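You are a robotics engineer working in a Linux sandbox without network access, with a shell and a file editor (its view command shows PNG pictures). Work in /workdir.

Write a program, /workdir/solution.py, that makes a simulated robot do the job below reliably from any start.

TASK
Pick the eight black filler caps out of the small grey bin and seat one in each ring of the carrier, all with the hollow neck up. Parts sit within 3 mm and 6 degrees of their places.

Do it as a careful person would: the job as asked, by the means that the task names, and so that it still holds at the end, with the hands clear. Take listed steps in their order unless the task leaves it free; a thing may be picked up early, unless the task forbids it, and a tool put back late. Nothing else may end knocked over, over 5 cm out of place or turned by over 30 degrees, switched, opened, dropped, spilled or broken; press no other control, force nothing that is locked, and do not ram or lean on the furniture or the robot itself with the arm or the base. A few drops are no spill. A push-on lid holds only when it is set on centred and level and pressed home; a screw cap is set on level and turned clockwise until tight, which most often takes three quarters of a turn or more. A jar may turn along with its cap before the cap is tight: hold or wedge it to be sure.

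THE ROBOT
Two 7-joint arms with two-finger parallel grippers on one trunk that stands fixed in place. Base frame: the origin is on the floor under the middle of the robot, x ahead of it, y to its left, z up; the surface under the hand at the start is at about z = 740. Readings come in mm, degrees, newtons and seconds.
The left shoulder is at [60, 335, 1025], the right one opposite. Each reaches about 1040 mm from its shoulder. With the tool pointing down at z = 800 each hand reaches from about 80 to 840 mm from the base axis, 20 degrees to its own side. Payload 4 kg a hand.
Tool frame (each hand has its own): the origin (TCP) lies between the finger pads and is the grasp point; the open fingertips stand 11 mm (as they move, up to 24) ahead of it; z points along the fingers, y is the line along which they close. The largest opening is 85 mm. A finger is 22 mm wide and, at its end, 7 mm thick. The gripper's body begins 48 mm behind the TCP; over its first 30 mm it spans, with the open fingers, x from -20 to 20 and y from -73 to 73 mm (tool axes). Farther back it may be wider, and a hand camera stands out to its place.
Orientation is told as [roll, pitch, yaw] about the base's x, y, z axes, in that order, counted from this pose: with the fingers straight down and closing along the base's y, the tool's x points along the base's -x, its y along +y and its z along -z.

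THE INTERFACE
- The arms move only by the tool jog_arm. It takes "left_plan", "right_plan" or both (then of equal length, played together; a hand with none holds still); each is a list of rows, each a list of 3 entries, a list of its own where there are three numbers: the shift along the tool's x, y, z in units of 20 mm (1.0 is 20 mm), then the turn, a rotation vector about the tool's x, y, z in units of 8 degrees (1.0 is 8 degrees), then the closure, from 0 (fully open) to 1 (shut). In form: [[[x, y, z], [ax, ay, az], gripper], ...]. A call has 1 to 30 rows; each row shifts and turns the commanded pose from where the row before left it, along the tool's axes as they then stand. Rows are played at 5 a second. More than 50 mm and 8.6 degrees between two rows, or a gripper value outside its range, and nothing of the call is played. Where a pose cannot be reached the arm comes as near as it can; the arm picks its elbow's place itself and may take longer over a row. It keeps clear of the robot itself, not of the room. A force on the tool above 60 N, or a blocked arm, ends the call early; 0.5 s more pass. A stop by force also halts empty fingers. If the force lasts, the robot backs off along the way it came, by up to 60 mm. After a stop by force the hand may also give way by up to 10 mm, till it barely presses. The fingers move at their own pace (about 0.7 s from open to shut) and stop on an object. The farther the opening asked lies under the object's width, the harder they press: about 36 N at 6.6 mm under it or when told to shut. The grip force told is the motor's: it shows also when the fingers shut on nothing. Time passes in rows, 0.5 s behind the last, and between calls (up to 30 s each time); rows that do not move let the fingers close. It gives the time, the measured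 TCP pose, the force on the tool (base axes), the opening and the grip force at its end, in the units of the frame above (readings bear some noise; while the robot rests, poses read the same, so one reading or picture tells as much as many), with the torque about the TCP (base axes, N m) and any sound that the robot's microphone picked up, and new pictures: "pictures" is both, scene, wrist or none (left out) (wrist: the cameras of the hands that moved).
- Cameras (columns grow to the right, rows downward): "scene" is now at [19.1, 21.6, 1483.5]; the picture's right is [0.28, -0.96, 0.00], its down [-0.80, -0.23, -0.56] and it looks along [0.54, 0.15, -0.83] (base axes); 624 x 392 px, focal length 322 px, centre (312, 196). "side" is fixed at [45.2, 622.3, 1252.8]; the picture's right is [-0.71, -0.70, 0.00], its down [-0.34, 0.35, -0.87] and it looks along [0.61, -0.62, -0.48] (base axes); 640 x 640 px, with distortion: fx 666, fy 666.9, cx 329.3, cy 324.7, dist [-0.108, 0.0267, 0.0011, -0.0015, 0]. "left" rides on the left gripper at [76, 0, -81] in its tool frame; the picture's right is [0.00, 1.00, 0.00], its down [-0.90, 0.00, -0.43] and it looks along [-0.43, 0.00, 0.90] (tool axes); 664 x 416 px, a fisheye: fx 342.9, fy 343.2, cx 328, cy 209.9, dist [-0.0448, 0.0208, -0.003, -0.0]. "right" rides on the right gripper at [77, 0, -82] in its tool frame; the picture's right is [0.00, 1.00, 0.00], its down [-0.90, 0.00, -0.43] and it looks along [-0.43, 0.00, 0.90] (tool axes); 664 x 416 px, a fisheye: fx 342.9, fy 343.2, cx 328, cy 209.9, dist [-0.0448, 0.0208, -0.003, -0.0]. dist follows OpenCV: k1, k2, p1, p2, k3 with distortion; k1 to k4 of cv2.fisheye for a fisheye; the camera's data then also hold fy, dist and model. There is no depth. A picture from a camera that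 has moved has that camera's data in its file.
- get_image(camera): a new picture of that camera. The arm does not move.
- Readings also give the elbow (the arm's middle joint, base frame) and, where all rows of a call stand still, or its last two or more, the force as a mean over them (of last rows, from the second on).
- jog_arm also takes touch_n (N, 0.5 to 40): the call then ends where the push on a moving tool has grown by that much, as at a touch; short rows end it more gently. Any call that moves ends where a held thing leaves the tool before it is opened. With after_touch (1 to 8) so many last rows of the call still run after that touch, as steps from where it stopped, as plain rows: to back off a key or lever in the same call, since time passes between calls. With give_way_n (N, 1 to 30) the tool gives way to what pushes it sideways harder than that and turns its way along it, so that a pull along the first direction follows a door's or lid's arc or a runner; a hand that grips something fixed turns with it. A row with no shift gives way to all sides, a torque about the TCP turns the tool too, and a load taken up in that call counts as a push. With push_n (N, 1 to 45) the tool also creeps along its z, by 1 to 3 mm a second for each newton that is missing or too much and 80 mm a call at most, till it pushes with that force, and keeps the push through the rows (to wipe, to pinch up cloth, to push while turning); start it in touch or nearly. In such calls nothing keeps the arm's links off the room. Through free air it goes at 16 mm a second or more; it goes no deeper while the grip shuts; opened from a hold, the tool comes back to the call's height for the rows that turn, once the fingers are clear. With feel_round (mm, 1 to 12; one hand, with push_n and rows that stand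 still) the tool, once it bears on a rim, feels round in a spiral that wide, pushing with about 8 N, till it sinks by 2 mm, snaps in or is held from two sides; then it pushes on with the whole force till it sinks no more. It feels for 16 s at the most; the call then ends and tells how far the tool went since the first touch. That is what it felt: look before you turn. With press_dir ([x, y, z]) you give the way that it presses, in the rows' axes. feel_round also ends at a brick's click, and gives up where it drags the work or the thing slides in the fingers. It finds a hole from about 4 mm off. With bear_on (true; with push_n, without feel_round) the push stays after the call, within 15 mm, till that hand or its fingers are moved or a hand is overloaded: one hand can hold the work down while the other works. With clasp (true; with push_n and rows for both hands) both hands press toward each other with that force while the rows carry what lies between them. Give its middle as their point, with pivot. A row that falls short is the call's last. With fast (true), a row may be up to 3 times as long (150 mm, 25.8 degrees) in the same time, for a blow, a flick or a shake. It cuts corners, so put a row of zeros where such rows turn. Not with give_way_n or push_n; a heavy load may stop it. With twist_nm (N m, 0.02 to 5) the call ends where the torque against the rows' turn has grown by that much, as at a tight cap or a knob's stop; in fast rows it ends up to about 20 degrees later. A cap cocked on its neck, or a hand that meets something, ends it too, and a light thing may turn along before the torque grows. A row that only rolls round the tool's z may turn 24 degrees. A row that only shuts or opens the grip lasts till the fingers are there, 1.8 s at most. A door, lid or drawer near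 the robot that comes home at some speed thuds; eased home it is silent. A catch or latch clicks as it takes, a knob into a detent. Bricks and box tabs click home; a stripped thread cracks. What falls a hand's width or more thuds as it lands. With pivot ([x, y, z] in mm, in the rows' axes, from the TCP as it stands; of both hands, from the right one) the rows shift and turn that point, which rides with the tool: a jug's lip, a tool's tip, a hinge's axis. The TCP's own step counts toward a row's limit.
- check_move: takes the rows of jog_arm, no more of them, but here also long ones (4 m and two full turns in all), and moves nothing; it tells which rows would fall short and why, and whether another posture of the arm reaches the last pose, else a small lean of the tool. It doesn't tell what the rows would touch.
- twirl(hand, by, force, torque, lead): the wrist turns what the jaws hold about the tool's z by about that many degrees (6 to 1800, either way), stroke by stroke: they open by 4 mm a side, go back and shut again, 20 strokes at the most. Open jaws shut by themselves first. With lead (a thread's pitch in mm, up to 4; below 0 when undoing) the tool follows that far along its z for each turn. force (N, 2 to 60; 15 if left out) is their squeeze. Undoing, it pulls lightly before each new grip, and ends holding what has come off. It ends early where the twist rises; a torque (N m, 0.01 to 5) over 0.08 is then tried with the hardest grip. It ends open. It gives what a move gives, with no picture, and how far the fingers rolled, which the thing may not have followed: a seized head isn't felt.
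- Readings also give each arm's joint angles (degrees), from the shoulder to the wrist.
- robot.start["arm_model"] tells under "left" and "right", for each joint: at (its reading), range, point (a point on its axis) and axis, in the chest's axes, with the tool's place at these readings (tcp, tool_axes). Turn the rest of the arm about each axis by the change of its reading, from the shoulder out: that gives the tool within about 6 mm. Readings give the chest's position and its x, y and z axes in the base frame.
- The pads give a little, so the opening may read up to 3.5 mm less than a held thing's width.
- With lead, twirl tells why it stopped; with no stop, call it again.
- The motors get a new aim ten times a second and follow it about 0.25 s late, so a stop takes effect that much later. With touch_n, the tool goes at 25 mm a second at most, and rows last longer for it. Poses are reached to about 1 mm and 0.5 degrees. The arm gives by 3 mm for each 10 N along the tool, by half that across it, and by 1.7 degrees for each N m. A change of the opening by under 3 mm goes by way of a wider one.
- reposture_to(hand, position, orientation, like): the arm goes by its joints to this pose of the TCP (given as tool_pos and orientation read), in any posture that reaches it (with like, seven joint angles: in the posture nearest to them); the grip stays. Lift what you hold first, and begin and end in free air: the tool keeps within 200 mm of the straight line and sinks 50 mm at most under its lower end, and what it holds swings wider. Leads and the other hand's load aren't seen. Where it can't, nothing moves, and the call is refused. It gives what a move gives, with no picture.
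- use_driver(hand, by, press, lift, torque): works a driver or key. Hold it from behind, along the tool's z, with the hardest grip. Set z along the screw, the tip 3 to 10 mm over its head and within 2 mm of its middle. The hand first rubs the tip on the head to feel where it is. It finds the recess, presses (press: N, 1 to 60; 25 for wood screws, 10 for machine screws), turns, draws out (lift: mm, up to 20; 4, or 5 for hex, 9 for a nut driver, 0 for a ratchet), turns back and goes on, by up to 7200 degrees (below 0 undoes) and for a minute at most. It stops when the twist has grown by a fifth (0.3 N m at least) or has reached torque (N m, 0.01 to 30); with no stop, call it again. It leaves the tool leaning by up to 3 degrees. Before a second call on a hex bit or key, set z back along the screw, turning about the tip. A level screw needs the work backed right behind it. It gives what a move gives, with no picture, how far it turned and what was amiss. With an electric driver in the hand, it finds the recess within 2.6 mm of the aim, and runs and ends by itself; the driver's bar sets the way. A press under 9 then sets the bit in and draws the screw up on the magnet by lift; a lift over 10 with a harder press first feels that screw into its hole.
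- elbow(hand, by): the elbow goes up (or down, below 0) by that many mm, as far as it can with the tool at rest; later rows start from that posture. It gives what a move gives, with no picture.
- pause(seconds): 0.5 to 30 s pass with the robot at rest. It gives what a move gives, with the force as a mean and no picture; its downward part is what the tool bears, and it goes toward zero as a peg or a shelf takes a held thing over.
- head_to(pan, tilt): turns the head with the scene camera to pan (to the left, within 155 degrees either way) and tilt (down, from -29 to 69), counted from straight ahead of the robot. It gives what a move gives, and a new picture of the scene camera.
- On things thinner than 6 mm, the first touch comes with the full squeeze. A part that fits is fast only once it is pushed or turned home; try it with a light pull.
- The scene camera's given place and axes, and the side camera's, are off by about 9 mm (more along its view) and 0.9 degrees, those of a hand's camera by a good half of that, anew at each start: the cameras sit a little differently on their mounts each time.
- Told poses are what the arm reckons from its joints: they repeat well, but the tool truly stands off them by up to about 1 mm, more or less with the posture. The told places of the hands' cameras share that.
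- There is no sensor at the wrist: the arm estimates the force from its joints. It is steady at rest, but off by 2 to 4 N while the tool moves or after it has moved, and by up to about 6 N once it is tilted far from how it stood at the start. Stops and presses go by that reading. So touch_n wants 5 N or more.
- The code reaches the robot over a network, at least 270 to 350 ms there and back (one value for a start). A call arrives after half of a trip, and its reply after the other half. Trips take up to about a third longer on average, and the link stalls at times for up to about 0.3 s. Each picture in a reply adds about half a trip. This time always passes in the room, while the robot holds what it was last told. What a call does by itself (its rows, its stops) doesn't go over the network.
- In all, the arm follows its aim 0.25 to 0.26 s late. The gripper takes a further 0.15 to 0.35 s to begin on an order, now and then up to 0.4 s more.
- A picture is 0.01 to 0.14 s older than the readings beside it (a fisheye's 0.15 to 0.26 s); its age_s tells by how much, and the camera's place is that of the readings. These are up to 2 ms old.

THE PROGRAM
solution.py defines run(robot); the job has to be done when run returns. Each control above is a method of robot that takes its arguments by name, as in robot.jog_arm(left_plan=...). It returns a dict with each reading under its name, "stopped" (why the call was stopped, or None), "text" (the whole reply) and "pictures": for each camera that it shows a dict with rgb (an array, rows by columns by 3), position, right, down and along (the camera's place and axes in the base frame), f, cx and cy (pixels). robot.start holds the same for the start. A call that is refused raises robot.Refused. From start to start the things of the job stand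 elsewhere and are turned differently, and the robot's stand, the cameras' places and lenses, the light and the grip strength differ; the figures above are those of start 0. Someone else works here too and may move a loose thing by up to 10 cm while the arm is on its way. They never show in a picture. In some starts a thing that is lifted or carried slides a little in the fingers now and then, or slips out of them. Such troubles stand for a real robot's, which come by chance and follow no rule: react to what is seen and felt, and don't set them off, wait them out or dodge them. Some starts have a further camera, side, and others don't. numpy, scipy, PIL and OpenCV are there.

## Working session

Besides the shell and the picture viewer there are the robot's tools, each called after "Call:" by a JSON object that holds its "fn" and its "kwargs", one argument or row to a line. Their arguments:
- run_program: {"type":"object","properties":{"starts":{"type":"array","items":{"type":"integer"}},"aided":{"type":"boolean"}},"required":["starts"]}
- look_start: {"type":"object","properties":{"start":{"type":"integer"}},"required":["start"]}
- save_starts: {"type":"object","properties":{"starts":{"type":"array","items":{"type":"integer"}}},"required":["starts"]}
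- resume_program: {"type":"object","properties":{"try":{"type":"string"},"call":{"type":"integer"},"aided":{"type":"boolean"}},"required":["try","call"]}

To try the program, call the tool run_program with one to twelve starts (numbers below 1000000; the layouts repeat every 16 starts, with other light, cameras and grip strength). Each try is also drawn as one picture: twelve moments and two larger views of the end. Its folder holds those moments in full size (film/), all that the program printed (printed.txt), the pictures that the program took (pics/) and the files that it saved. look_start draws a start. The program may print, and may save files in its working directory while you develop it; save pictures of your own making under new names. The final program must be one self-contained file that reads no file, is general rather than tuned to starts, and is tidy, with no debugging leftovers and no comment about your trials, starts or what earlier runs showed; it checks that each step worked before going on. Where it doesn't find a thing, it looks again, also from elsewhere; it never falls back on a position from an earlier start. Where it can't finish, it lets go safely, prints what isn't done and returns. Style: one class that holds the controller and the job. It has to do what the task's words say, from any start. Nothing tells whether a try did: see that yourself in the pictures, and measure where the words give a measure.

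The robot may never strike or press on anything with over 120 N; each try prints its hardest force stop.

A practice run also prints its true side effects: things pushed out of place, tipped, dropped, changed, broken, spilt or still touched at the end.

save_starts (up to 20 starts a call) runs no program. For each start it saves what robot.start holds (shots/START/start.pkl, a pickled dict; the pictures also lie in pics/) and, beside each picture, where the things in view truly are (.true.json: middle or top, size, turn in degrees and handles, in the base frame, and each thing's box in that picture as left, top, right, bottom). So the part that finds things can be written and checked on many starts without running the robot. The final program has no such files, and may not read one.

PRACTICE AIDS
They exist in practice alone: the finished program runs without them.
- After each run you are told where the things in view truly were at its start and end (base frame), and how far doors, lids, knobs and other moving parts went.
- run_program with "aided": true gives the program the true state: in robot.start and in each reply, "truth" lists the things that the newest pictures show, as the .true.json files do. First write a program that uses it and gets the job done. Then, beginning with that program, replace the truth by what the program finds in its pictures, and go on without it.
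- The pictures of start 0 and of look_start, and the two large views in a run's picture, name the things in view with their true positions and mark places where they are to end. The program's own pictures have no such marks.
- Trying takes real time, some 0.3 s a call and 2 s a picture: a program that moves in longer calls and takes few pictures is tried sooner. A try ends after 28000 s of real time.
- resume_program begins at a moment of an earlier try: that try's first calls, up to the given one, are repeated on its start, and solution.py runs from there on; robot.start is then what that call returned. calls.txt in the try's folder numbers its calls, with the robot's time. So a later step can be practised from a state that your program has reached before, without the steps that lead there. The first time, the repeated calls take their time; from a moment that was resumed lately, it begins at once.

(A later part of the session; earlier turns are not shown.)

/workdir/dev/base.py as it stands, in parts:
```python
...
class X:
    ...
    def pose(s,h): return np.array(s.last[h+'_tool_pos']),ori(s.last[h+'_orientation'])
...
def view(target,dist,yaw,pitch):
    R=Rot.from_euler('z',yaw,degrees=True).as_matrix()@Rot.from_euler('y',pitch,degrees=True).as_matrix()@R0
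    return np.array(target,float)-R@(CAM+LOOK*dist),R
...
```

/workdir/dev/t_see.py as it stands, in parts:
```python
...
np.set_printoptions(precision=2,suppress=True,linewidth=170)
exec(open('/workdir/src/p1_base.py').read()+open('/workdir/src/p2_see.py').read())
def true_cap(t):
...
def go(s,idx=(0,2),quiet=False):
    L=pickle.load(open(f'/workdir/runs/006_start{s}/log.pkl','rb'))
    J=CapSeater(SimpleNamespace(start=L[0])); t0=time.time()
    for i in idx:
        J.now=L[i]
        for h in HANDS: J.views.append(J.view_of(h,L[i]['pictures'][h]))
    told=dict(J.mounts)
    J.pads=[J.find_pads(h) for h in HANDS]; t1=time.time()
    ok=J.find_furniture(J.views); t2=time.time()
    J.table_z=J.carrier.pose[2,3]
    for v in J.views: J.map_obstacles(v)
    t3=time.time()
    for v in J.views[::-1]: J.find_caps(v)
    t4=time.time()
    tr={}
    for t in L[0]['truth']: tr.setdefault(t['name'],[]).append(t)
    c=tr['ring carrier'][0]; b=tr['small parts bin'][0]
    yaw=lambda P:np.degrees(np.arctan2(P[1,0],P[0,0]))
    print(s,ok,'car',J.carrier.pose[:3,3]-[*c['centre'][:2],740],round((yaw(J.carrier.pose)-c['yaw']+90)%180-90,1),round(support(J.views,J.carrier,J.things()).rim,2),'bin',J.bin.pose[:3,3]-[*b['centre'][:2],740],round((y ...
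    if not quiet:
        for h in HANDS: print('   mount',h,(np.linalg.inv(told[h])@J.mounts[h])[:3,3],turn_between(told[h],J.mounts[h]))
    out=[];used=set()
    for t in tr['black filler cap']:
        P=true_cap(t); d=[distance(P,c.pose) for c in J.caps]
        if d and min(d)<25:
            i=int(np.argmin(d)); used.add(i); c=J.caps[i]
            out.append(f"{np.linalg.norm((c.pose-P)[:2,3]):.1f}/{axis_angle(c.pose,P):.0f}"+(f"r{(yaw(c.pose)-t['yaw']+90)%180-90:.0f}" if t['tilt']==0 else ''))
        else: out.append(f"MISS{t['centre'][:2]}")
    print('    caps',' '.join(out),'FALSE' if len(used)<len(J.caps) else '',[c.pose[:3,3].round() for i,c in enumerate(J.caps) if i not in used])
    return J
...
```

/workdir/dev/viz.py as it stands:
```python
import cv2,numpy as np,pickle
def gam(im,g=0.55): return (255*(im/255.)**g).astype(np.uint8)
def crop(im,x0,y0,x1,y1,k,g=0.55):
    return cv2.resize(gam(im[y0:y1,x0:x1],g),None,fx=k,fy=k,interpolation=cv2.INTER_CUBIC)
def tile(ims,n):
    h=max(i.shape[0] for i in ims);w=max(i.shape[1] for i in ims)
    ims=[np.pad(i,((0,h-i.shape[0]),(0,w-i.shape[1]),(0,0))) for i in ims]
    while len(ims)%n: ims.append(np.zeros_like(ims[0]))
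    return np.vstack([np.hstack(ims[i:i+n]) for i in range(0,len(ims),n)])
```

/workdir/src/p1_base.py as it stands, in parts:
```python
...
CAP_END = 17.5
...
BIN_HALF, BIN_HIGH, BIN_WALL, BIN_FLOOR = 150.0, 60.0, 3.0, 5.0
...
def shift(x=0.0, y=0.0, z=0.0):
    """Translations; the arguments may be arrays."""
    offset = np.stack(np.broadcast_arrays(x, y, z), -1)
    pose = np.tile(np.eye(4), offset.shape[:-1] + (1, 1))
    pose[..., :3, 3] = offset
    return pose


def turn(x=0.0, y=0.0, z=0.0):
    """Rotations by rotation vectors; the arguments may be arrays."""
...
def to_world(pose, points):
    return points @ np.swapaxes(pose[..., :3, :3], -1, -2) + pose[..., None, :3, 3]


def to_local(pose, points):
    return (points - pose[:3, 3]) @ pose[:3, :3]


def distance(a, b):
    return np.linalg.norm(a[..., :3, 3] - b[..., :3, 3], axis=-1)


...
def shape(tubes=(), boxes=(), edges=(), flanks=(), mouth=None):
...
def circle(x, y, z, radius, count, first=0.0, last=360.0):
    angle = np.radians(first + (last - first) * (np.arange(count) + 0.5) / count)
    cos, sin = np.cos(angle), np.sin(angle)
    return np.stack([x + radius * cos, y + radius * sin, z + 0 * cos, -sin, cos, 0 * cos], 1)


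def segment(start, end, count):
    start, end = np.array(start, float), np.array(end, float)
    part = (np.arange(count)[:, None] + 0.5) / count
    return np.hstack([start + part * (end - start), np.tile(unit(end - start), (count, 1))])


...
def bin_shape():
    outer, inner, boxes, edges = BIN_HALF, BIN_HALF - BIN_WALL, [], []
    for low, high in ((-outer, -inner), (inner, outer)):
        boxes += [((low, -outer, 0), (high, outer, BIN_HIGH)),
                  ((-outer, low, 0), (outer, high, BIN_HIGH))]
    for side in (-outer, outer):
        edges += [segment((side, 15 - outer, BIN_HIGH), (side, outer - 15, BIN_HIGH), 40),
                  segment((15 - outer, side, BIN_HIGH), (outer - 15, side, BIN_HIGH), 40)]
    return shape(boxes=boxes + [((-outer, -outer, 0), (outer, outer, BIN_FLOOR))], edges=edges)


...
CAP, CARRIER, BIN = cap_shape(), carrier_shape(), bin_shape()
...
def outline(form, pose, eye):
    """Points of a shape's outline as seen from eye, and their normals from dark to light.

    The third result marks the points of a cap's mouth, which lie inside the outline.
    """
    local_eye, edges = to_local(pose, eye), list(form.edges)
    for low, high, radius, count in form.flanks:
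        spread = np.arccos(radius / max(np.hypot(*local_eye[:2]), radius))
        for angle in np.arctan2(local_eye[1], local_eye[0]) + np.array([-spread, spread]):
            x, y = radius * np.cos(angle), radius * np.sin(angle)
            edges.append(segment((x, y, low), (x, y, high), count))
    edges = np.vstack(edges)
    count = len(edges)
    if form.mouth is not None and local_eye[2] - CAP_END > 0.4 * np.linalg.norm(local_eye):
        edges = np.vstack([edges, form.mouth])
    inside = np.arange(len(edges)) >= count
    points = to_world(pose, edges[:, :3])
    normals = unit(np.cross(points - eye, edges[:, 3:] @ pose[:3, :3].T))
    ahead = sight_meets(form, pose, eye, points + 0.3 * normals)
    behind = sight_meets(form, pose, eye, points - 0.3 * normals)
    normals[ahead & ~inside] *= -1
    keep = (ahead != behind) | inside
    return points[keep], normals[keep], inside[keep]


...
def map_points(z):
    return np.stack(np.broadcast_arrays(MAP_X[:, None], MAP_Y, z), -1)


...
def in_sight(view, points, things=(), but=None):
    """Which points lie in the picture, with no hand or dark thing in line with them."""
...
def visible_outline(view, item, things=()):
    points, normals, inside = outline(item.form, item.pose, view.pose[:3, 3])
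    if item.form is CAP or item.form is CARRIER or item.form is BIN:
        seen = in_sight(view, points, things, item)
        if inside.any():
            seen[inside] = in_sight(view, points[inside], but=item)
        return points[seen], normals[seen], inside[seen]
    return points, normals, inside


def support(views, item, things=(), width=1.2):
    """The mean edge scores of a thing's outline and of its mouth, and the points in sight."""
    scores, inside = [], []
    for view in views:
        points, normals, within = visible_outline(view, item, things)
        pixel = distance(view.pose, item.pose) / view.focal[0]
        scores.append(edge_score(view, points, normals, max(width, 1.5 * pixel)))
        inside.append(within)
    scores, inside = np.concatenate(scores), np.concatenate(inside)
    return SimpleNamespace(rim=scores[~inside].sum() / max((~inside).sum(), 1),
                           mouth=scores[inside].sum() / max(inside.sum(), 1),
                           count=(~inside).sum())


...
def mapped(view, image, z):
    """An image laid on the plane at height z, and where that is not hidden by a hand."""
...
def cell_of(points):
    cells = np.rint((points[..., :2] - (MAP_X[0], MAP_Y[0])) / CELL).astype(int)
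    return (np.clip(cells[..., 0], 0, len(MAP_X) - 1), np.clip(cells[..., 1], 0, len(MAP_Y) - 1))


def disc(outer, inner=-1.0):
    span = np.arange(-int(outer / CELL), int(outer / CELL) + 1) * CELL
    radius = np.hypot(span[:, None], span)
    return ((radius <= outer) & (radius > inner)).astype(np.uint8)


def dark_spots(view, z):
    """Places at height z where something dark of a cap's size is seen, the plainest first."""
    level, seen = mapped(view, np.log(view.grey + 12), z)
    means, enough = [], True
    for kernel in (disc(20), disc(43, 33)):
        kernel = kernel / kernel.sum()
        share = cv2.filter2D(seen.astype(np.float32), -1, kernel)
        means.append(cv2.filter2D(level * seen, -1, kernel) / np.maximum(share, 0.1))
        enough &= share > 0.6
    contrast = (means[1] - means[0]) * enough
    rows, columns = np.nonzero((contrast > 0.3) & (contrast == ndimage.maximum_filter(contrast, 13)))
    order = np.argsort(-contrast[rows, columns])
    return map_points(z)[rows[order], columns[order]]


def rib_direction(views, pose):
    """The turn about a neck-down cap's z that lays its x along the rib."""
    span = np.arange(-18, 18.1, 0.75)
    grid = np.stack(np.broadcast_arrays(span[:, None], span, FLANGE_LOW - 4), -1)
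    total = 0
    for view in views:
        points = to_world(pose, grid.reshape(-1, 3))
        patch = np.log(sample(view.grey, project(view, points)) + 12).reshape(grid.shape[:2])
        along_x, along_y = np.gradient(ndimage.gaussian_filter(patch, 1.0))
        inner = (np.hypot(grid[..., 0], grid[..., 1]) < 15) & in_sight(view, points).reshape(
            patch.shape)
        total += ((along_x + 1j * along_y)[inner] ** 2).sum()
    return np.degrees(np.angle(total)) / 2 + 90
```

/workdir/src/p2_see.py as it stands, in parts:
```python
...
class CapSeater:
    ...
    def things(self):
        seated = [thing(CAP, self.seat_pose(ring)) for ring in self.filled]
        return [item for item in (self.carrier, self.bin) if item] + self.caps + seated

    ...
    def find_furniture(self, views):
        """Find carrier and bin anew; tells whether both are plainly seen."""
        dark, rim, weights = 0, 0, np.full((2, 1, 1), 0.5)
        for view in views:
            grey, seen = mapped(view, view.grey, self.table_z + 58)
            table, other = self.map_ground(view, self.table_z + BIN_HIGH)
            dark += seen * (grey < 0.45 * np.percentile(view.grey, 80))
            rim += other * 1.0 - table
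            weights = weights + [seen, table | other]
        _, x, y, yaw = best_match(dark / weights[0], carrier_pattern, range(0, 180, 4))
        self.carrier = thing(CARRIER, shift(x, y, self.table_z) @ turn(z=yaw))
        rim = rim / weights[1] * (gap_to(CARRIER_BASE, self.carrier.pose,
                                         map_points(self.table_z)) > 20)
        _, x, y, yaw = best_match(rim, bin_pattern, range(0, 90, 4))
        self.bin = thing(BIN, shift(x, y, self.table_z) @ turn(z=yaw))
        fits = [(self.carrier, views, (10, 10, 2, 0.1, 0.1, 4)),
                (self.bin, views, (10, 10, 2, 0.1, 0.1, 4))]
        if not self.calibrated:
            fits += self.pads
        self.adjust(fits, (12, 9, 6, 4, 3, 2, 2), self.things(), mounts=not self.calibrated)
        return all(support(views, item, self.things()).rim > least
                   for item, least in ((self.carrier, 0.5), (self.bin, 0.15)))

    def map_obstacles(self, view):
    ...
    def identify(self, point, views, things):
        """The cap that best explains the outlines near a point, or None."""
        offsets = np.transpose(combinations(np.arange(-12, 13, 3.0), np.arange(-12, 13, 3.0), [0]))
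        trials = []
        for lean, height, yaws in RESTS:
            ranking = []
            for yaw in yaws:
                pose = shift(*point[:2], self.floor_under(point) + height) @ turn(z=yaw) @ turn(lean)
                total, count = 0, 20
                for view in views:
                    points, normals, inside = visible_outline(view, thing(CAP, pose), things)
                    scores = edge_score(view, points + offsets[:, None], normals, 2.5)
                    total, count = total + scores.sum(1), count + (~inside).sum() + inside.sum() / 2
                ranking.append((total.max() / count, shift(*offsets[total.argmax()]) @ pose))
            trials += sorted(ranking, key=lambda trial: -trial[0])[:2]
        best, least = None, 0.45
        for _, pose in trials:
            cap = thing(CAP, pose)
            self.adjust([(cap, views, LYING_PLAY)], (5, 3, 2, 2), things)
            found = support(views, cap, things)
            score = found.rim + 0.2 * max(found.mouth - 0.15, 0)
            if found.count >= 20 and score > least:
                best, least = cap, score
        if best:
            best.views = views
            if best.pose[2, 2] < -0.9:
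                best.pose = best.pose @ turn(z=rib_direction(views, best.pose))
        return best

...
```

```bash
cd /workdir && python3 - <<'E'
s=open('src/p1_base.py').read()
s=s.replace('''    outer, inner, boxes, edges = BIN_HALF, BIN_HALF - BIN_WALL, [], []
''','''    outer, inner, boxes = BIN_HALF, BIN_HALF - BIN_WALL, []
''')
s=s.replace('''    for side in (-outer, outer):
        edges += [segment((side, 15 - outer, BIN_HIGH), (side, outer - 15, BIN_HIGH), 40),
                  segment((15 - outer, side, BIN_HIGH), (outer - 15, side, BIN_HIGH), 40)]
    return shape(boxes=boxes + [((-outer, -outer, 0), (outer, outer, BIN_FLOOR))], edges=edges)
''','''    ends = np.array([(inner, 15 - inner, BIN_HIGH), (inner, inner - 15, BIN_HIGH)])
    mouth = np.vstack([segment(*to_world(turn(z=yaw), ends), 40) for yaw in (0, 90, 180, 270)])
    return shape(boxes=boxes + [((-outer, -outer, 0), (outer, outer, BIN_FLOOR))], mouth=mouth)
''')
s=s.replace('''    The third result marks the points of a cap's mouth, which lie inside the outline.''','''    The third result marks the points of its mouth, which lie inside the outline.''')
s=s.replace('''    local_eye, edges = to_local(pose, eye), list(form.edges)
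''','''    local_eye, edges = to_local(pose, eye), [np.zeros((0, 6))] + form.edges
''')
s=s.replace('local_eye[2] - CAP_END > 0.4 * np.linalg.norm(local_eye)','local_eye[2] - form.mouth[0, 2] > 0.4 * np.linalg.norm(local_eye)')
a=s.index('def dark_spots'); b=s.index('def rib_direction')
s=s[:a]+'''def dark_spots(view, z):
    """Places at height z where something dark of a cap's size is seen, the plainest first."""
    level, seen = mapped(view, np.log(view.grey + 12), z)
    means, enough = [], True
    for kernel in (disc(20), disc(43, 33)):
        kernel = kernel / kernel.sum()
        share = cv2.filter2D(seen.astype(np.float32), -1, kernel)
        means.append(cv2.filter2D(level * seen, -1, kernel) / np.maximum(share, 0.1))
        enough &= share > 0.6
    contrast = (means[1] - means[0]) * enough
    peaks = (contrast > 0.25) & (contrast == ndimage.maximum_filter(contrast, 13))
    peaks &= means[0] < np.log(0.55 * np.percentile(view.grey, 80))
    spots = map_points(z)[peaks]
    around = cell_of(spots[:, None] + circle(0, 0, 0, 38, 24)[:, :3])
    lighter = seen[around] & (level[around] > means[0][peaks][:, None] + 0.2)
    alone = lighter.sum(1) > 0.65 * seen[around].sum(1)
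    return spots[alone][np.argsort(-contrast[peaks][alone])]


'''+s[b:]
s=s.replace('''        if inside.any():
            seen[inside] = in_sight(view, points[inside], but=item)
''','''        if item.form is CAP:
            seen[inside] = in_sight(view, points[inside], but=item)
''')
open('src/p1_base.py','w').write(s)
s=open('src/p2_see.py').read()
s=s.replace('''        return all(support(views, item, self.things()).rim > least
                   for item, least in ((self.carrier, 0.5), (self.bin, 0.15)))
''','''        return (support(views, self.carrier, self.things()).rim > 0.6
                and support(views, self.bin, self.things()).mouth > 0.15)
''')
s=s.replace('''                best, least = cap, score
''','''                best, least = cap, score
                cap.found = found
''')
open('src/p2_see.py','w').write(s)
s=open('dev/t_see.py').read()
s=s.replace("round(support(J.views,J.bin,J.things()).rim,2)","round(support(J.views,J.bin,J.things()).mouth,2)")
s=s.replace("""if t['tilt']==0 else ''))""","""if t['tilt']==0 else '')+f"({c.found.rim:.2f},{c.found.mouth:.2f},{len(c.views)})")""")
s=s.replace("[c.pose[:3,3].round() for","[(c.pose[:3,3].round(),round(c.found.rim,2),c.found.count) for")
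open('dev/t_see.py','w').write(s)
E
python3 dev/t_see.py 1 2 5 6 7 9 12 13 14 15 19 26 | grep -v mount
```

```text
1 True car [-0.45 -0.67 -0.93] 0.0 0.97 bin [ 0.38  0.07 -1.92] 0.1 0.48 t [0.15 1.04 0.35 5.16]
    caps 0.3/0(0.99,0.98,3) 1.2/0r1(0.99,0.00,2) 0.2/0(0.99,0.90,2) 1.3/1(0.98,0.86,3) 0.9/0(0.99,0.94,2) 1.4/0r-3(1.00,0.00,2) 4.5/32(0.66,0.57,2) 1.2/0r1(0.97,0.00,1) FALSE [(array([865., -44., 757.]), np.float64(0.51), np.int64(50)), (array([ 520., -234.,  767.]), np.float64(0.45), np.int64(54)), (array([236., 434., 762.]), np.float64(0.7), np.int64(48)), (array([680.,  37., 757.]), np.float64(0.47), np.int64(28))]
2 True car [ 1.05  0.74 -0.86] 0.3 0.99 bin [ 0.13  0.16 -1.66] -0.1 0.51 t [0.14 1.02 0.38 5.02]
    caps 0.5/0(0.99,0.99,3) 0.6/0r-1(0.98,0.00,1) 0.6/1(0.99,0.93,2) 0.4/1(1.00,0.89,3) 0.7/0(1.00,0.97,2) 0.6/0r0(0.97,0.00,3) 1.2/0(0.71,0.72,3) 1.1/0r0(0.97,0.00,2) FALSE [(array([804.,   1., 757.]), np.float64(0.64), np.int64(29)), (array([ 469., -184.,  768.]), np.float64(0.48), np.int64(54)), (array([567., 236., 769.]), np.float64(0.5), np.int64(64)), (array([507.,  91., 768.]), np.float64(0.52), np.int64(38))]
5 True car [ 0.07 -0.31  0.25] -0.0 0.99 bin [-0.12  1.05 -1.65] 0.0 0.47 t [0.11 1.04 0.41 7.75]
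    caps 0.6/1(0.99,0.97,3) 0.9/0r-0(0.99,0.00,2) 0.5/1(0.98,0.91,2) 0.8/1(0.99,0.88,3) 0.9/0(0.99,0.91,2) 0.3/0r-1(0.98,0.00,1) 5.9/14(0.59,0.72,3) 0.5/0r1(0.88,0.00,2) FALSE [(array([831., -92., 764.]), np.float64(0.53), np.int64(85)), (array([ 470., -284.,  769.]), np.float64(0.47), np.int64(48)), (array([746., -12., 758.]), np.float64(0.6), np.int64(29)), (array([628., -11., 758.]), np.float64(0.51), np.int64(32)), (array([705., -12., 758.]), np.float64(0.47), np.int64(25)), (array([499., -11., 769.]), np.float64(0.37), np.int64(116))]
6 True car [-0.31 -0.27 -0.72] 0.0 0.98 bin [ 0.31  0.59 -2.27] -0.1 0.53 t [0.1  1.04 0.38 5.56]
    caps 0.3/2(0.98,0.97,3) 0.8/0r-3(0.79,0.00,2) 0.6/1(0.97,0.83,2) 0.6/0(1.00,0.90,3) 0.5/2(1.00,0.93,2) MISS[737.0, -47.0] 0.8/0(0.68,0.64,3) 0.3/1r-0(0.95,0.00,2) FALSE [(array([ 470., -273.,  768.]), np.float64(0.56), np.int64(40)), (array([808., -96., 763.]), np.float64(0.53), np.int64(53)), (array([622., -13., 757.]), np.float64(0.54), np.int64(27)), (array([736., -15., 757.]), np.float64(0.63), np.int64(26)), (array([498., -16., 763.]), np.float64(0.5), np.int64(55))]
7 True car [-0.48  0.31 -1.65] 0.2 0.97 bin [ 0.34 -0.03 -2.37] 0.1 0.5 t [0.12 1.07 0.39 5.35]
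    caps 0.4/1(0.98,0.98,3) 0.9/0r0(0.86,0.00,3) 0.7/1(0.99,0.94,2) 0.4/0(0.99,0.85,3) 0.2/1(1.00,0.95,2) 1.2/0r-1(0.99,0.00,1) 5.4/11(0.63,0.71,2) 0.9/0r-2(0.98,0.00,2) FALSE [(array([859., -46., 762.]), np.float64(0.59), np.int64(47)), (array([ 520., -236.,  767.]), np.float64(0.46), np.int64(46)), (array([546.,  33., 762.]), np.float64(0.62), np.int64(38)), (array([658.,  37., 756.]), np.float64(0.45), np.int64(27)), (array([611.,  33., 762.]), np.float64(0.52), np.int64(29)), (array([871.,  47., 762.]), np.float64(0.47), np.int64(66))]
9 True car [-0.25  0.28 -1.41] 1.2 0.94 bin [-0.02  0.1  -2.37] 0.1 0.47 t [0.1  1.05 0.38 6.94]
    caps 1.0/2(0.98,0.98,2) 1.3/0r2(0.93,0.00,2) 0.5/1(1.00,0.88,2) 0.9/1(0.99,0.78,3) 1.1/1(1.00,0.96,2) 6.0/162r-47(0.83,0.34,2) 4.2/37(0.51,0.73,2) 7.9/67r-7(0.95,0.66,2) FALSE [(array([ 189., -426.,  762.]), np.float64(0.56), np.int64(72)), (array([ 817., -173.,  756.]), np.float64(0.57), np.int64(31)), (array([ 819., -209.,  756.]), np.float64(0.56), np.int64(77)), (array([ 818., -128.,  756.]), np.float64(0.49), np.int64(56))]
12 True car [ 0.71  0.88 -0.7 ] -0.5 0.94 bin [ 0.31  0.23 -1.65] 0.0 0.46 t [0.12 1.09 0.4  6.36]
    caps 0.7/1(0.99,0.94,3) 0.4/0r-1(0.88,0.00,3) 0.6/1(0.97,0.92,2) 1.2/2(0.99,0.83,3) 0.7/2(1.00,0.91,2) 0.2/1r1(0.92,0.00,3) 5.8/32(0.63,0.52,2) 1.4/0r1(0.89,0.00,2) FALSE [(array([ 813., -197.,  757.]), np.float64(0.51), np.int64(46)), (array([ 470., -375.,  768.]), np.float64(0.52), np.int64(45)), (array([ 471., -330.,  768.]), np.float64(0.45), np.int64(47)), (array([447., 112., 769.]), np.float64(0.55), np.int64(29))]
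13 True car [-0.13 -0.55 -1.19] -0.5 0.99 bin [-0.   -0.51 -1.83] 0.1 0.49 t [0.12 1.03 0.36 6.31]
    caps 0.4/1(0.99,0.97,3) 1.0/0r0(0.82,0.00,3) 1.0/1(0.98,0.94,2) 1.7/0(1.00,0.93,2) 1.7/0(1.00,0.94,2) 1.2/0r2(0.99,0.00,2) 6.1/35(0.60,0.57,2) 1.2/0r-1(0.99,0.00,2) FALSE [(array([857., -24., 756.]), np.float64(0.55), np.int64(50)), (array([ 520., -225.,  767.]), np.float64(0.61), np.int64(41)), (array([ 522., -180.,  767.]), np.float64(0.47), np.int64(51)), (array([ 824., -229.,  767.]), np.float64(0.48), np.int64(47)), (array([239., 448., 762.]), np.float64(0.59), np.int64(70)), (array([556.,  40., 767.]), np.float64(0.58), np.int64(40)), (array([868.,  15., 762.]), np.float64(0.71), np.int64(32))]
14 True car [ 0.19  0.62 -0.23] 0.0 0.97 bin [ 0.28  0.59 -1.82] -0.1 0.54 t [0.13 1.1  0.38 5.75]
    caps 1.0/1(0.99,0.96,3) 0.4/0r1(0.91,0.00,3) 0.7/1(0.99,0.91,2) 0.8/4(0.98,0.86,3) 0.5/1(1.00,0.94,2) 0.1/0r0(0.97,0.00,3) 0.4/2(0.70,0.70,3) 0.8/0r-0(0.77,0.00,2) FALSE [(array([ 470., -383.,  768.]), np.float64(0.47), np.int64(53)), (array([ 470., -334.,  768.]), np.float64(0.47), np.int64(42)), (array([ 560., -105.,  763.]), np.float64(0.48), np.int64(70))]
15 True car [-0.4  -0.25 -0.61] 0.1 0.99 bin [-0.46 -0.3  -1.56] 0.1 0.41 t [0.12 1.05 0.43 7.14]
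    caps 1.6/2(0.99,0.94,3) 0.7/0r-1(0.97,0.00,2) 1.1/0(0.98,0.90,2) 1.6/3(0.99,0.86,3) 1.5/2(1.00,0.89,2) 1.2/0r17(0.85,0.00,2) 2.4/5(1.00,1.00,1) 0.8/0r-1(0.89,0.00,2) FALSE [(array([797., -97., 757.]), np.float64(0.66), np.int64(23)), (array([510.,  -9., 768.]), np.float64(0.53), np.int64(64))]
19 True car [ 0.18  0.19 -0.8 ] -0.5 0.99 bin [ 0.47  0.54 -1.83] 0.1 0.39 t [0.12 1.05 0.38 6.73]
    caps 1.0/1(1.00,0.95,3) 0.5/0r1(0.93,0.00,3) 0.9/0(0.98,0.88,2) 0.9/2(0.98,0.81,3) 0.2/1(1.00,0.94,2) 0.2/0r-0(0.99,0.00,3) 3.2/33(0.68,0.61,2) 0.4/0r-1(0.99,0.00,2) FALSE [(array([803., -64., 757.]), np.float64(0.6), np.int64(32)), (array([ 470., -281.,  768.]), np.float64(0.46), np.int64(51)), (array([ 471., -227.,  768.]), np.float64(0.45), np.int64(39)), (array([566.,  -5., 762.]), np.float64(0.51), np.int64(22)), (array([509.,  -7., 768.]), np.float64(0.55), np.int64(40))]
26 True car [-0.23 -0.58 -0.01] -0.2 0.96 bin [ 0.45  0.43 -1.43] 0.1 0.55 t [0.12 1.07 0.36 7.5 ]
    caps 0.3/0(0.99,0.95,3) 0.6/0r-2(0.94,0.00,2) 1.0/0(0.99,0.90,2) 1.1/0(1.00,0.92,3) 0.8/0(1.00,0.96,2) 1.1/0r1(0.97,0.00,1) 6.9/36(0.53,0.55,2) 0.4/0r1(0.74,0.00,2) FALSE [(array([ 470., -234.,  768.]), np.float64(0.46), np.int64(57)), (array([591.,  36., 757.]), np.float64(0.53), np.int64(23)), (array([688.,  34., 763.]), np.float64(0.53), np.int64(30))]
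```

```bash
cd /workdir && cat > dev/show.py <<'E'
import cv2,numpy as np
from viz import tile
def overlay(G,view,items,things=(),centre=None,half=45,k=4,label=''):
    im=cv2.cvtColor((255*(np.clip(view.grey,0,255)/255)**.55).astype(np.uint8),cv2.COLOR_GRAY2BGR)
    if centre is None: x0=y0=0; im=cv2.resize(im,None,fx=k,fy=k,interpolation=cv2.INTER_CUBIC)
    else:
        c=G['project'](view,np.array(centre,float)[None])[0]; x0,y0=int(c[0]-half),int(c[1]-half)
        im=cv2.warpAffine(im,np.array([[k,0,-k*x0+(k-1)/2],[0,k,-k*y0+(k-1)/2]],float),(int(2*half*k),int(2*half*k)),flags=cv2.INTER_CUBIC)
    for it,col in items:
        P,n,ins=G['visible_outline'](view,it,things)
        for p in G['project'](view,P):
            cv2.circle(im,(int(round((p[0]-x0)*k+(k-1)/2)),int(round((p[1]-y0)*k+(k-1)/2))),1,col,-1)
    cv2.putText(im,label,(3,14),0,.5,(0,255,255),1)
    return im
E
cat > /tmp/a.py <<'E'
import sys; sys.path.insert(0,'/workdir/dev')
from t_see import *
import t_see,show
from viz import tile
G=vars(t_see); ims=[]
for s,p in ((1,(756,-108,762)),(13,(756,-118,762)),(6,(737,-47,762)),(9,None)):
    J=go(s,quiet=True)
    if p is None: ps=[c.pose[:3,3] for c in J.caps if c.pose[0,3]>700 and c.found.rim>.8]
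    else: ps=[p]
    for p in ps:
        c=min(J.caps,key=lambda c:distance(c.pose,shift(*p)))
        for v in J.views: ims.append(show.overlay(G,v,[(c,(0,0,255))],J.things(),p,40,3,f"{s} {v.hand} {any(v is w for w in c.views)}"))
cv2.imwrite('/workdir/v/a.png',tile(ims,8))
E
python3 /tmp/a.py >/dev/null
```

```text
(no output)
```

View /workdir/v/a.png

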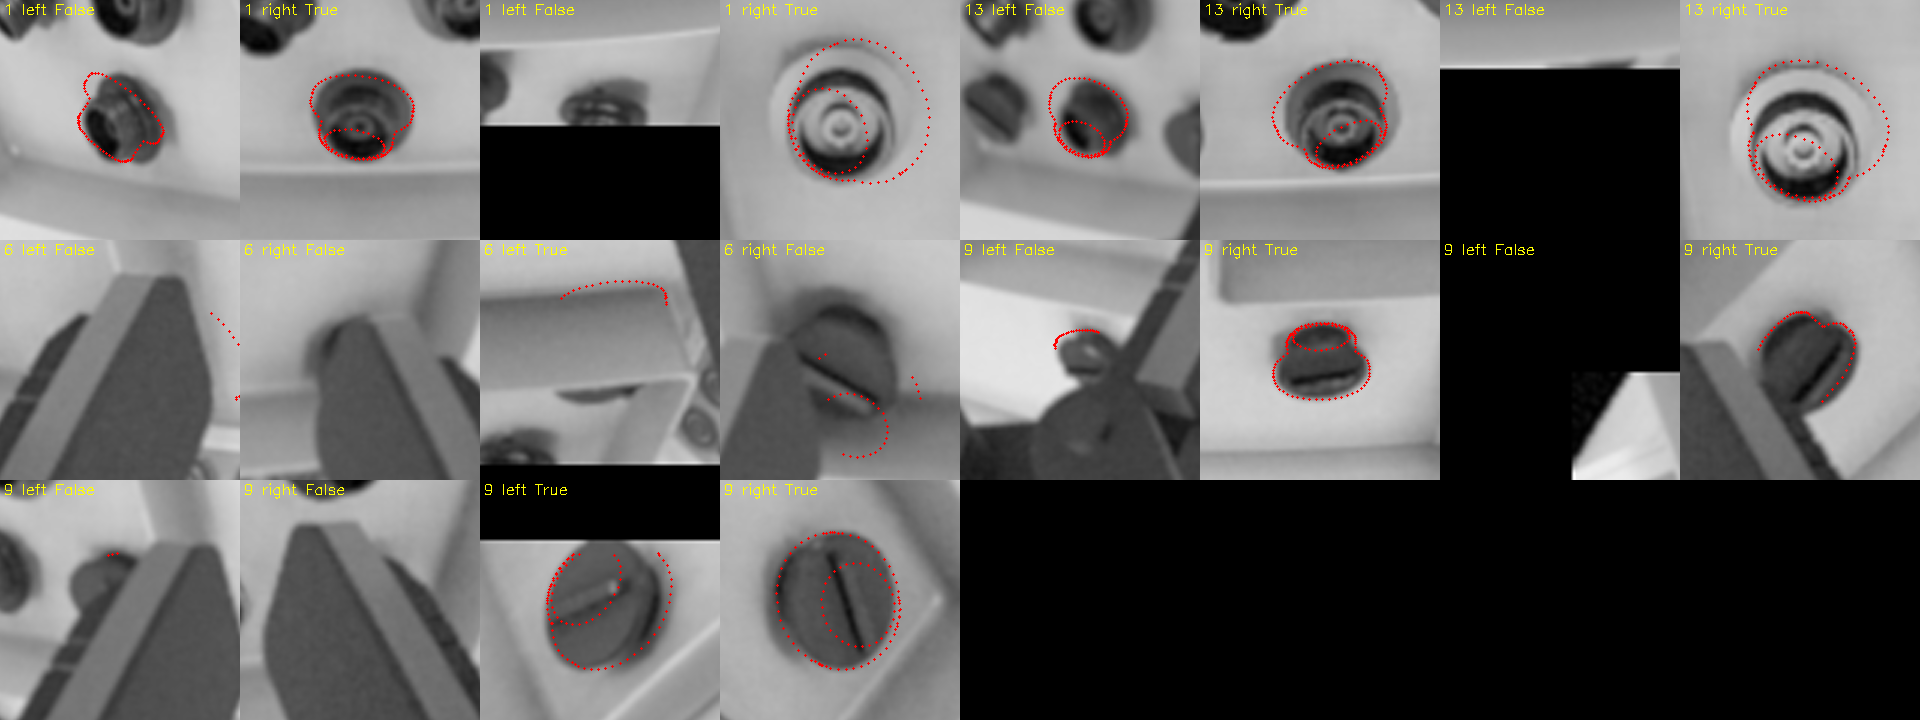

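```bash
cd /workdir && python3 - <<'E'
s=open('src/p1_base.py').read()
a=s.index('    peaks = (contrast > 0.25)'); b=s.index('def rib_direction')
s=s[:a]+'''    peaks = (contrast > 0.3) & (contrast == ndimage.maximum_filter(contrast, 13))
    spots = map_points(z)[peaks]
    middle = np.minimum(means[0] + 0.65 * contrast, np.log(0.55 * np.percentile(view.grey, 80)))
    plain = np.ones(len(spots), bool)
    for radii, sign, least in (((6, 11, 15), -1, 0.85), ((38,), 1, 0.65)):
        cells = cell_of(spots[:, None] + np.vstack([circle(0, 0, 0, r, 24)[:, :3] for r in radii]))
        agree = seen[cells] & (sign * (level[cells] - middle[peaks][:, None]) > 0)
        plain &= agree.sum(1) > least * seen[cells].sum(1)
    return spots[plain][np.argsort(-contrast[peaks][plain])]


'''+s[b:]
s=s.replace('''                           mouth=scores[inside].sum() / max(inside.sum(), 1),
                           count=(~inside).sum())''','''                           mouth=scores[inside].sum() / max(inside.sum(), 1),
                           count=(~inside).sum(), mouth_count=inside.sum())''')
open('src/p1_base.py','w').write(s)
s=open('src/p2_see.py').read()
s=s.replace('''            score = found.rim + 0.2 * max(found.mouth - 0.15, 0)
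            if found.count >= 20 and score > least:''','''            score = found.rim + 0.3 * (found.mouth - 0.7) * (found.mouth_count > 10)
            if found.count >= 30 and score > least:''').replace('best, least = None, 0.45','best, least = None, 0.66')
s=s.replace('''                    total, count = total + scores.sum(1), count + (~inside).sum() + inside.sum() / 2''','''                    total, count = total + scores.sum(1), count + len(points)''')
open('src/p2_see.py','w').write(s)
E
python3 dev/t_see.py 1 2 5 6 7 9 12 13 14 15 19 26 | grep -v mount | sed 's/np.float64//g;s/np.int64//g;s/array//g'
```

```text
1 True car [-0.45 -0.67 -0.93] 0.0 0.97 bin [ 0.38  0.07 -1.92] 0.1 0.47 t [0.14 1.12 0.39 4.36]
    caps 0.3/0(0.99,0.98,3) 1.2/0r1(0.99,0.00,2) 0.2/0(0.99,0.90,2) 1.3/1(0.98,0.86,3) 0.9/0(0.99,0.94,2) 1.4/0r-3(1.00,0.00,2) 1.8/1(1.00,0.79,1) 1.2/0r1(0.97,0.00,1) FALSE [(([236., 434., 762.]), (0.7), (48))]
2 True car [ 1.05  0.74 -0.86] 0.3 0.99 bin [ 0.13  0.16 -1.66] -0.1 0.52 t [0.14 1.09 0.41 3.53]
    caps 0.5/0(0.99,0.99,3) 0.6/0r-1(0.98,0.00,1) 0.6/1(0.99,0.93,2) 0.4/1(1.00,0.89,3) 0.7/0(1.00,0.97,2) 0.6/0r0(0.97,0.00,3) 0.9/1(0.95,0.87,2) 1.1/0r0(0.97,0.00,2)  []
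5 True car [ 0.07 -0.31  0.25] -0.0 0.99 bin [-0.12  1.05 -1.65] 0.0 0.5 t [0.13 1.12 0.42 4.77]
    caps 0.7/1(0.99,0.97,3) 0.9/0r-0(0.99,0.00,2) 0.5/1(0.98,0.91,2) 0.8/1(0.99,0.88,3) 0.9/0(0.99,0.91,2) 0.3/0r-1(0.98,0.00,1) 1.5/2(0.79,0.81,2) 0.5/0r1(0.88,0.00,2)  []
6 True car [-0.31 -0.27 -0.72] 0.0 0.98 bin [ 0.31  0.59 -2.27] -0.1 0.52 t [0.12 1.16 0.42 4.68]
    caps 0.3/2(0.98,0.97,3) 0.8/0r-3(0.79,0.00,2) 0.6/1(0.97,0.83,2) 0.6/0(1.00,0.90,3) 0.5/2(1.00,0.93,2) 0.8/0r-0(0.84,0.00,1) 0.7/2(0.89,0.77,2) 0.3/1r-0(0.95,0.00,2)  []
7 True car [-0.48  0.31 -1.65] 0.2 0.97 bin [ 0.34 -0.03 -2.37] 0.1 0.5 t [0.13 1.11 0.4  4.2 ]
    caps 0.4/0(0.98,0.99,3) 0.9/0r0(0.86,0.00,3) 0.7/1(0.99,0.94,2) 0.4/0(0.99,0.85,3) 0.2/1(1.00,0.95,2) 1.2/0r-1(0.99,0.00,1) 2.0/6(1.00,0.99,1) 0.9/0r-2(0.98,0.00,2) FALSE [(([546.,  31., 762.]), (0.72), (33))]
9 True car [-0.25  0.28 -1.41] 1.2 0.94 bin [-0.02  0.1  -2.37] 0.1 0.45 t [0.13 1.1  0.39 4.9 ]
    caps 1.0/2(0.98,0.98,2) 1.3/0r2(0.93,0.00,2) 0.5/1(1.00,0.88,2) 0.9/1(0.99,0.78,3) 1.1/1(1.00,0.96,2) 0.3/0r-0(0.74,0.00,2) 6.2/114(0.67,0.00,1) 1.2/0r3(1.00,0.00,2)  []
12 True car [ 0.71  0.88 -0.7 ] -0.5 0.94 bin [ 0.31  0.23 -1.65] 0.0 0.47 t [0.12 1.19 0.39 4.76]
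    caps 0.7/1(0.99,0.94,3) 0.7/0r-2(0.96,0.00,2) 0.6/1(0.97,0.92,2) 1.2/2(0.99,0.83,3) 0.7/2(1.00,0.91,2) 0.2/1r1(0.92,0.00,3) 5.3/162(0.86,0.00,1) 1.4/0r1(0.89,0.00,2)  []
13 True car [-0.13 -0.55 -1.19] -0.5 0.99 bin [-0.   -0.51 -1.83] 0.1 0.51 t [0.15 1.12 0.38 4.12]
    caps 0.4/1(0.99,0.97,3) 0.7/0r-0(0.91,0.00,2) 1.0/1(0.98,0.94,2) 1.7/0(1.00,0.93,2) 1.7/0(1.00,0.94,2) 1.2/0r2(0.99,0.00,2) 1.8/1(0.92,0.80,1) 1.2/0r-1(0.99,0.00,2)  []
14 True car [ 0.19  0.62 -0.23] 0.0 0.97 bin [ 0.28  0.59 -1.82] -0.1 0.56 t [0.1  1.13 0.38 3.84]
    caps 1.0/0(0.99,0.97,3) 0.4/0r1(0.91,0.00,3) 0.7/1(0.99,0.91,2) 0.8/4(0.98,0.86,3) 0.5/1(1.00,0.94,2) 0.1/0r0(0.97,0.00,3) 0.2/2(0.97,0.82,2) 0.8/0r-0(0.77,0.00,2)  []
15 True car [-0.4  -0.25 -0.61] 0.1 0.99 bin [-0.46 -0.3  -1.56] 0.1 0.39 t [0.14 1.21 0.48 4.15]
    caps 1.3/1(0.99,0.95,3) 0.7/0r-1(0.97,0.00,2) 1.1/0(0.98,0.90,2) 1.6/3(0.99,0.86,3) 1.5/2(1.00,0.89,2) 0.9/0r3(0.82,0.00,1) 0.8/2(0.98,0.72,1) 0.8/0r-1(0.89,0.00,2)  []
19 True car [ 0.18  0.19 -0.8 ] -0.5 0.99 bin [ 0.47  0.54 -1.83] 0.1 0.44 t [0.12 1.18 0.43 4.69]
    caps 1.0/1(1.00,0.95,3) 0.5/0r1(0.93,0.00,3) 0.9/0(0.98,0.88,2) 0.9/1(0.98,0.81,3) 0.2/1(1.00,0.94,2) 0.2/0r-0(0.99,0.00,3) 1.0/2(1.00,0.78,1) 0.4/0r-1(0.99,0.00,2)  []
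26 True car [-0.23 -0.58 -0.01] -0.2 0.96 bin [ 0.45  0.43 -1.43] 0.1 0.56 t [0.14 1.19 0.41 4.26]
    caps 0.5/0(0.99,0.97,3) 0.6/0r-2(0.94,0.00,2) 1.0/0(0.99,0.90,2) 1.1/0(1.00,0.92,3) 0.8/0(1.00,0.96,2) 1.1/0r1(0.97,0.00,1) MISS[706.0, -108.0] 0.4/0r1(0.74,0.00,2)  []
```

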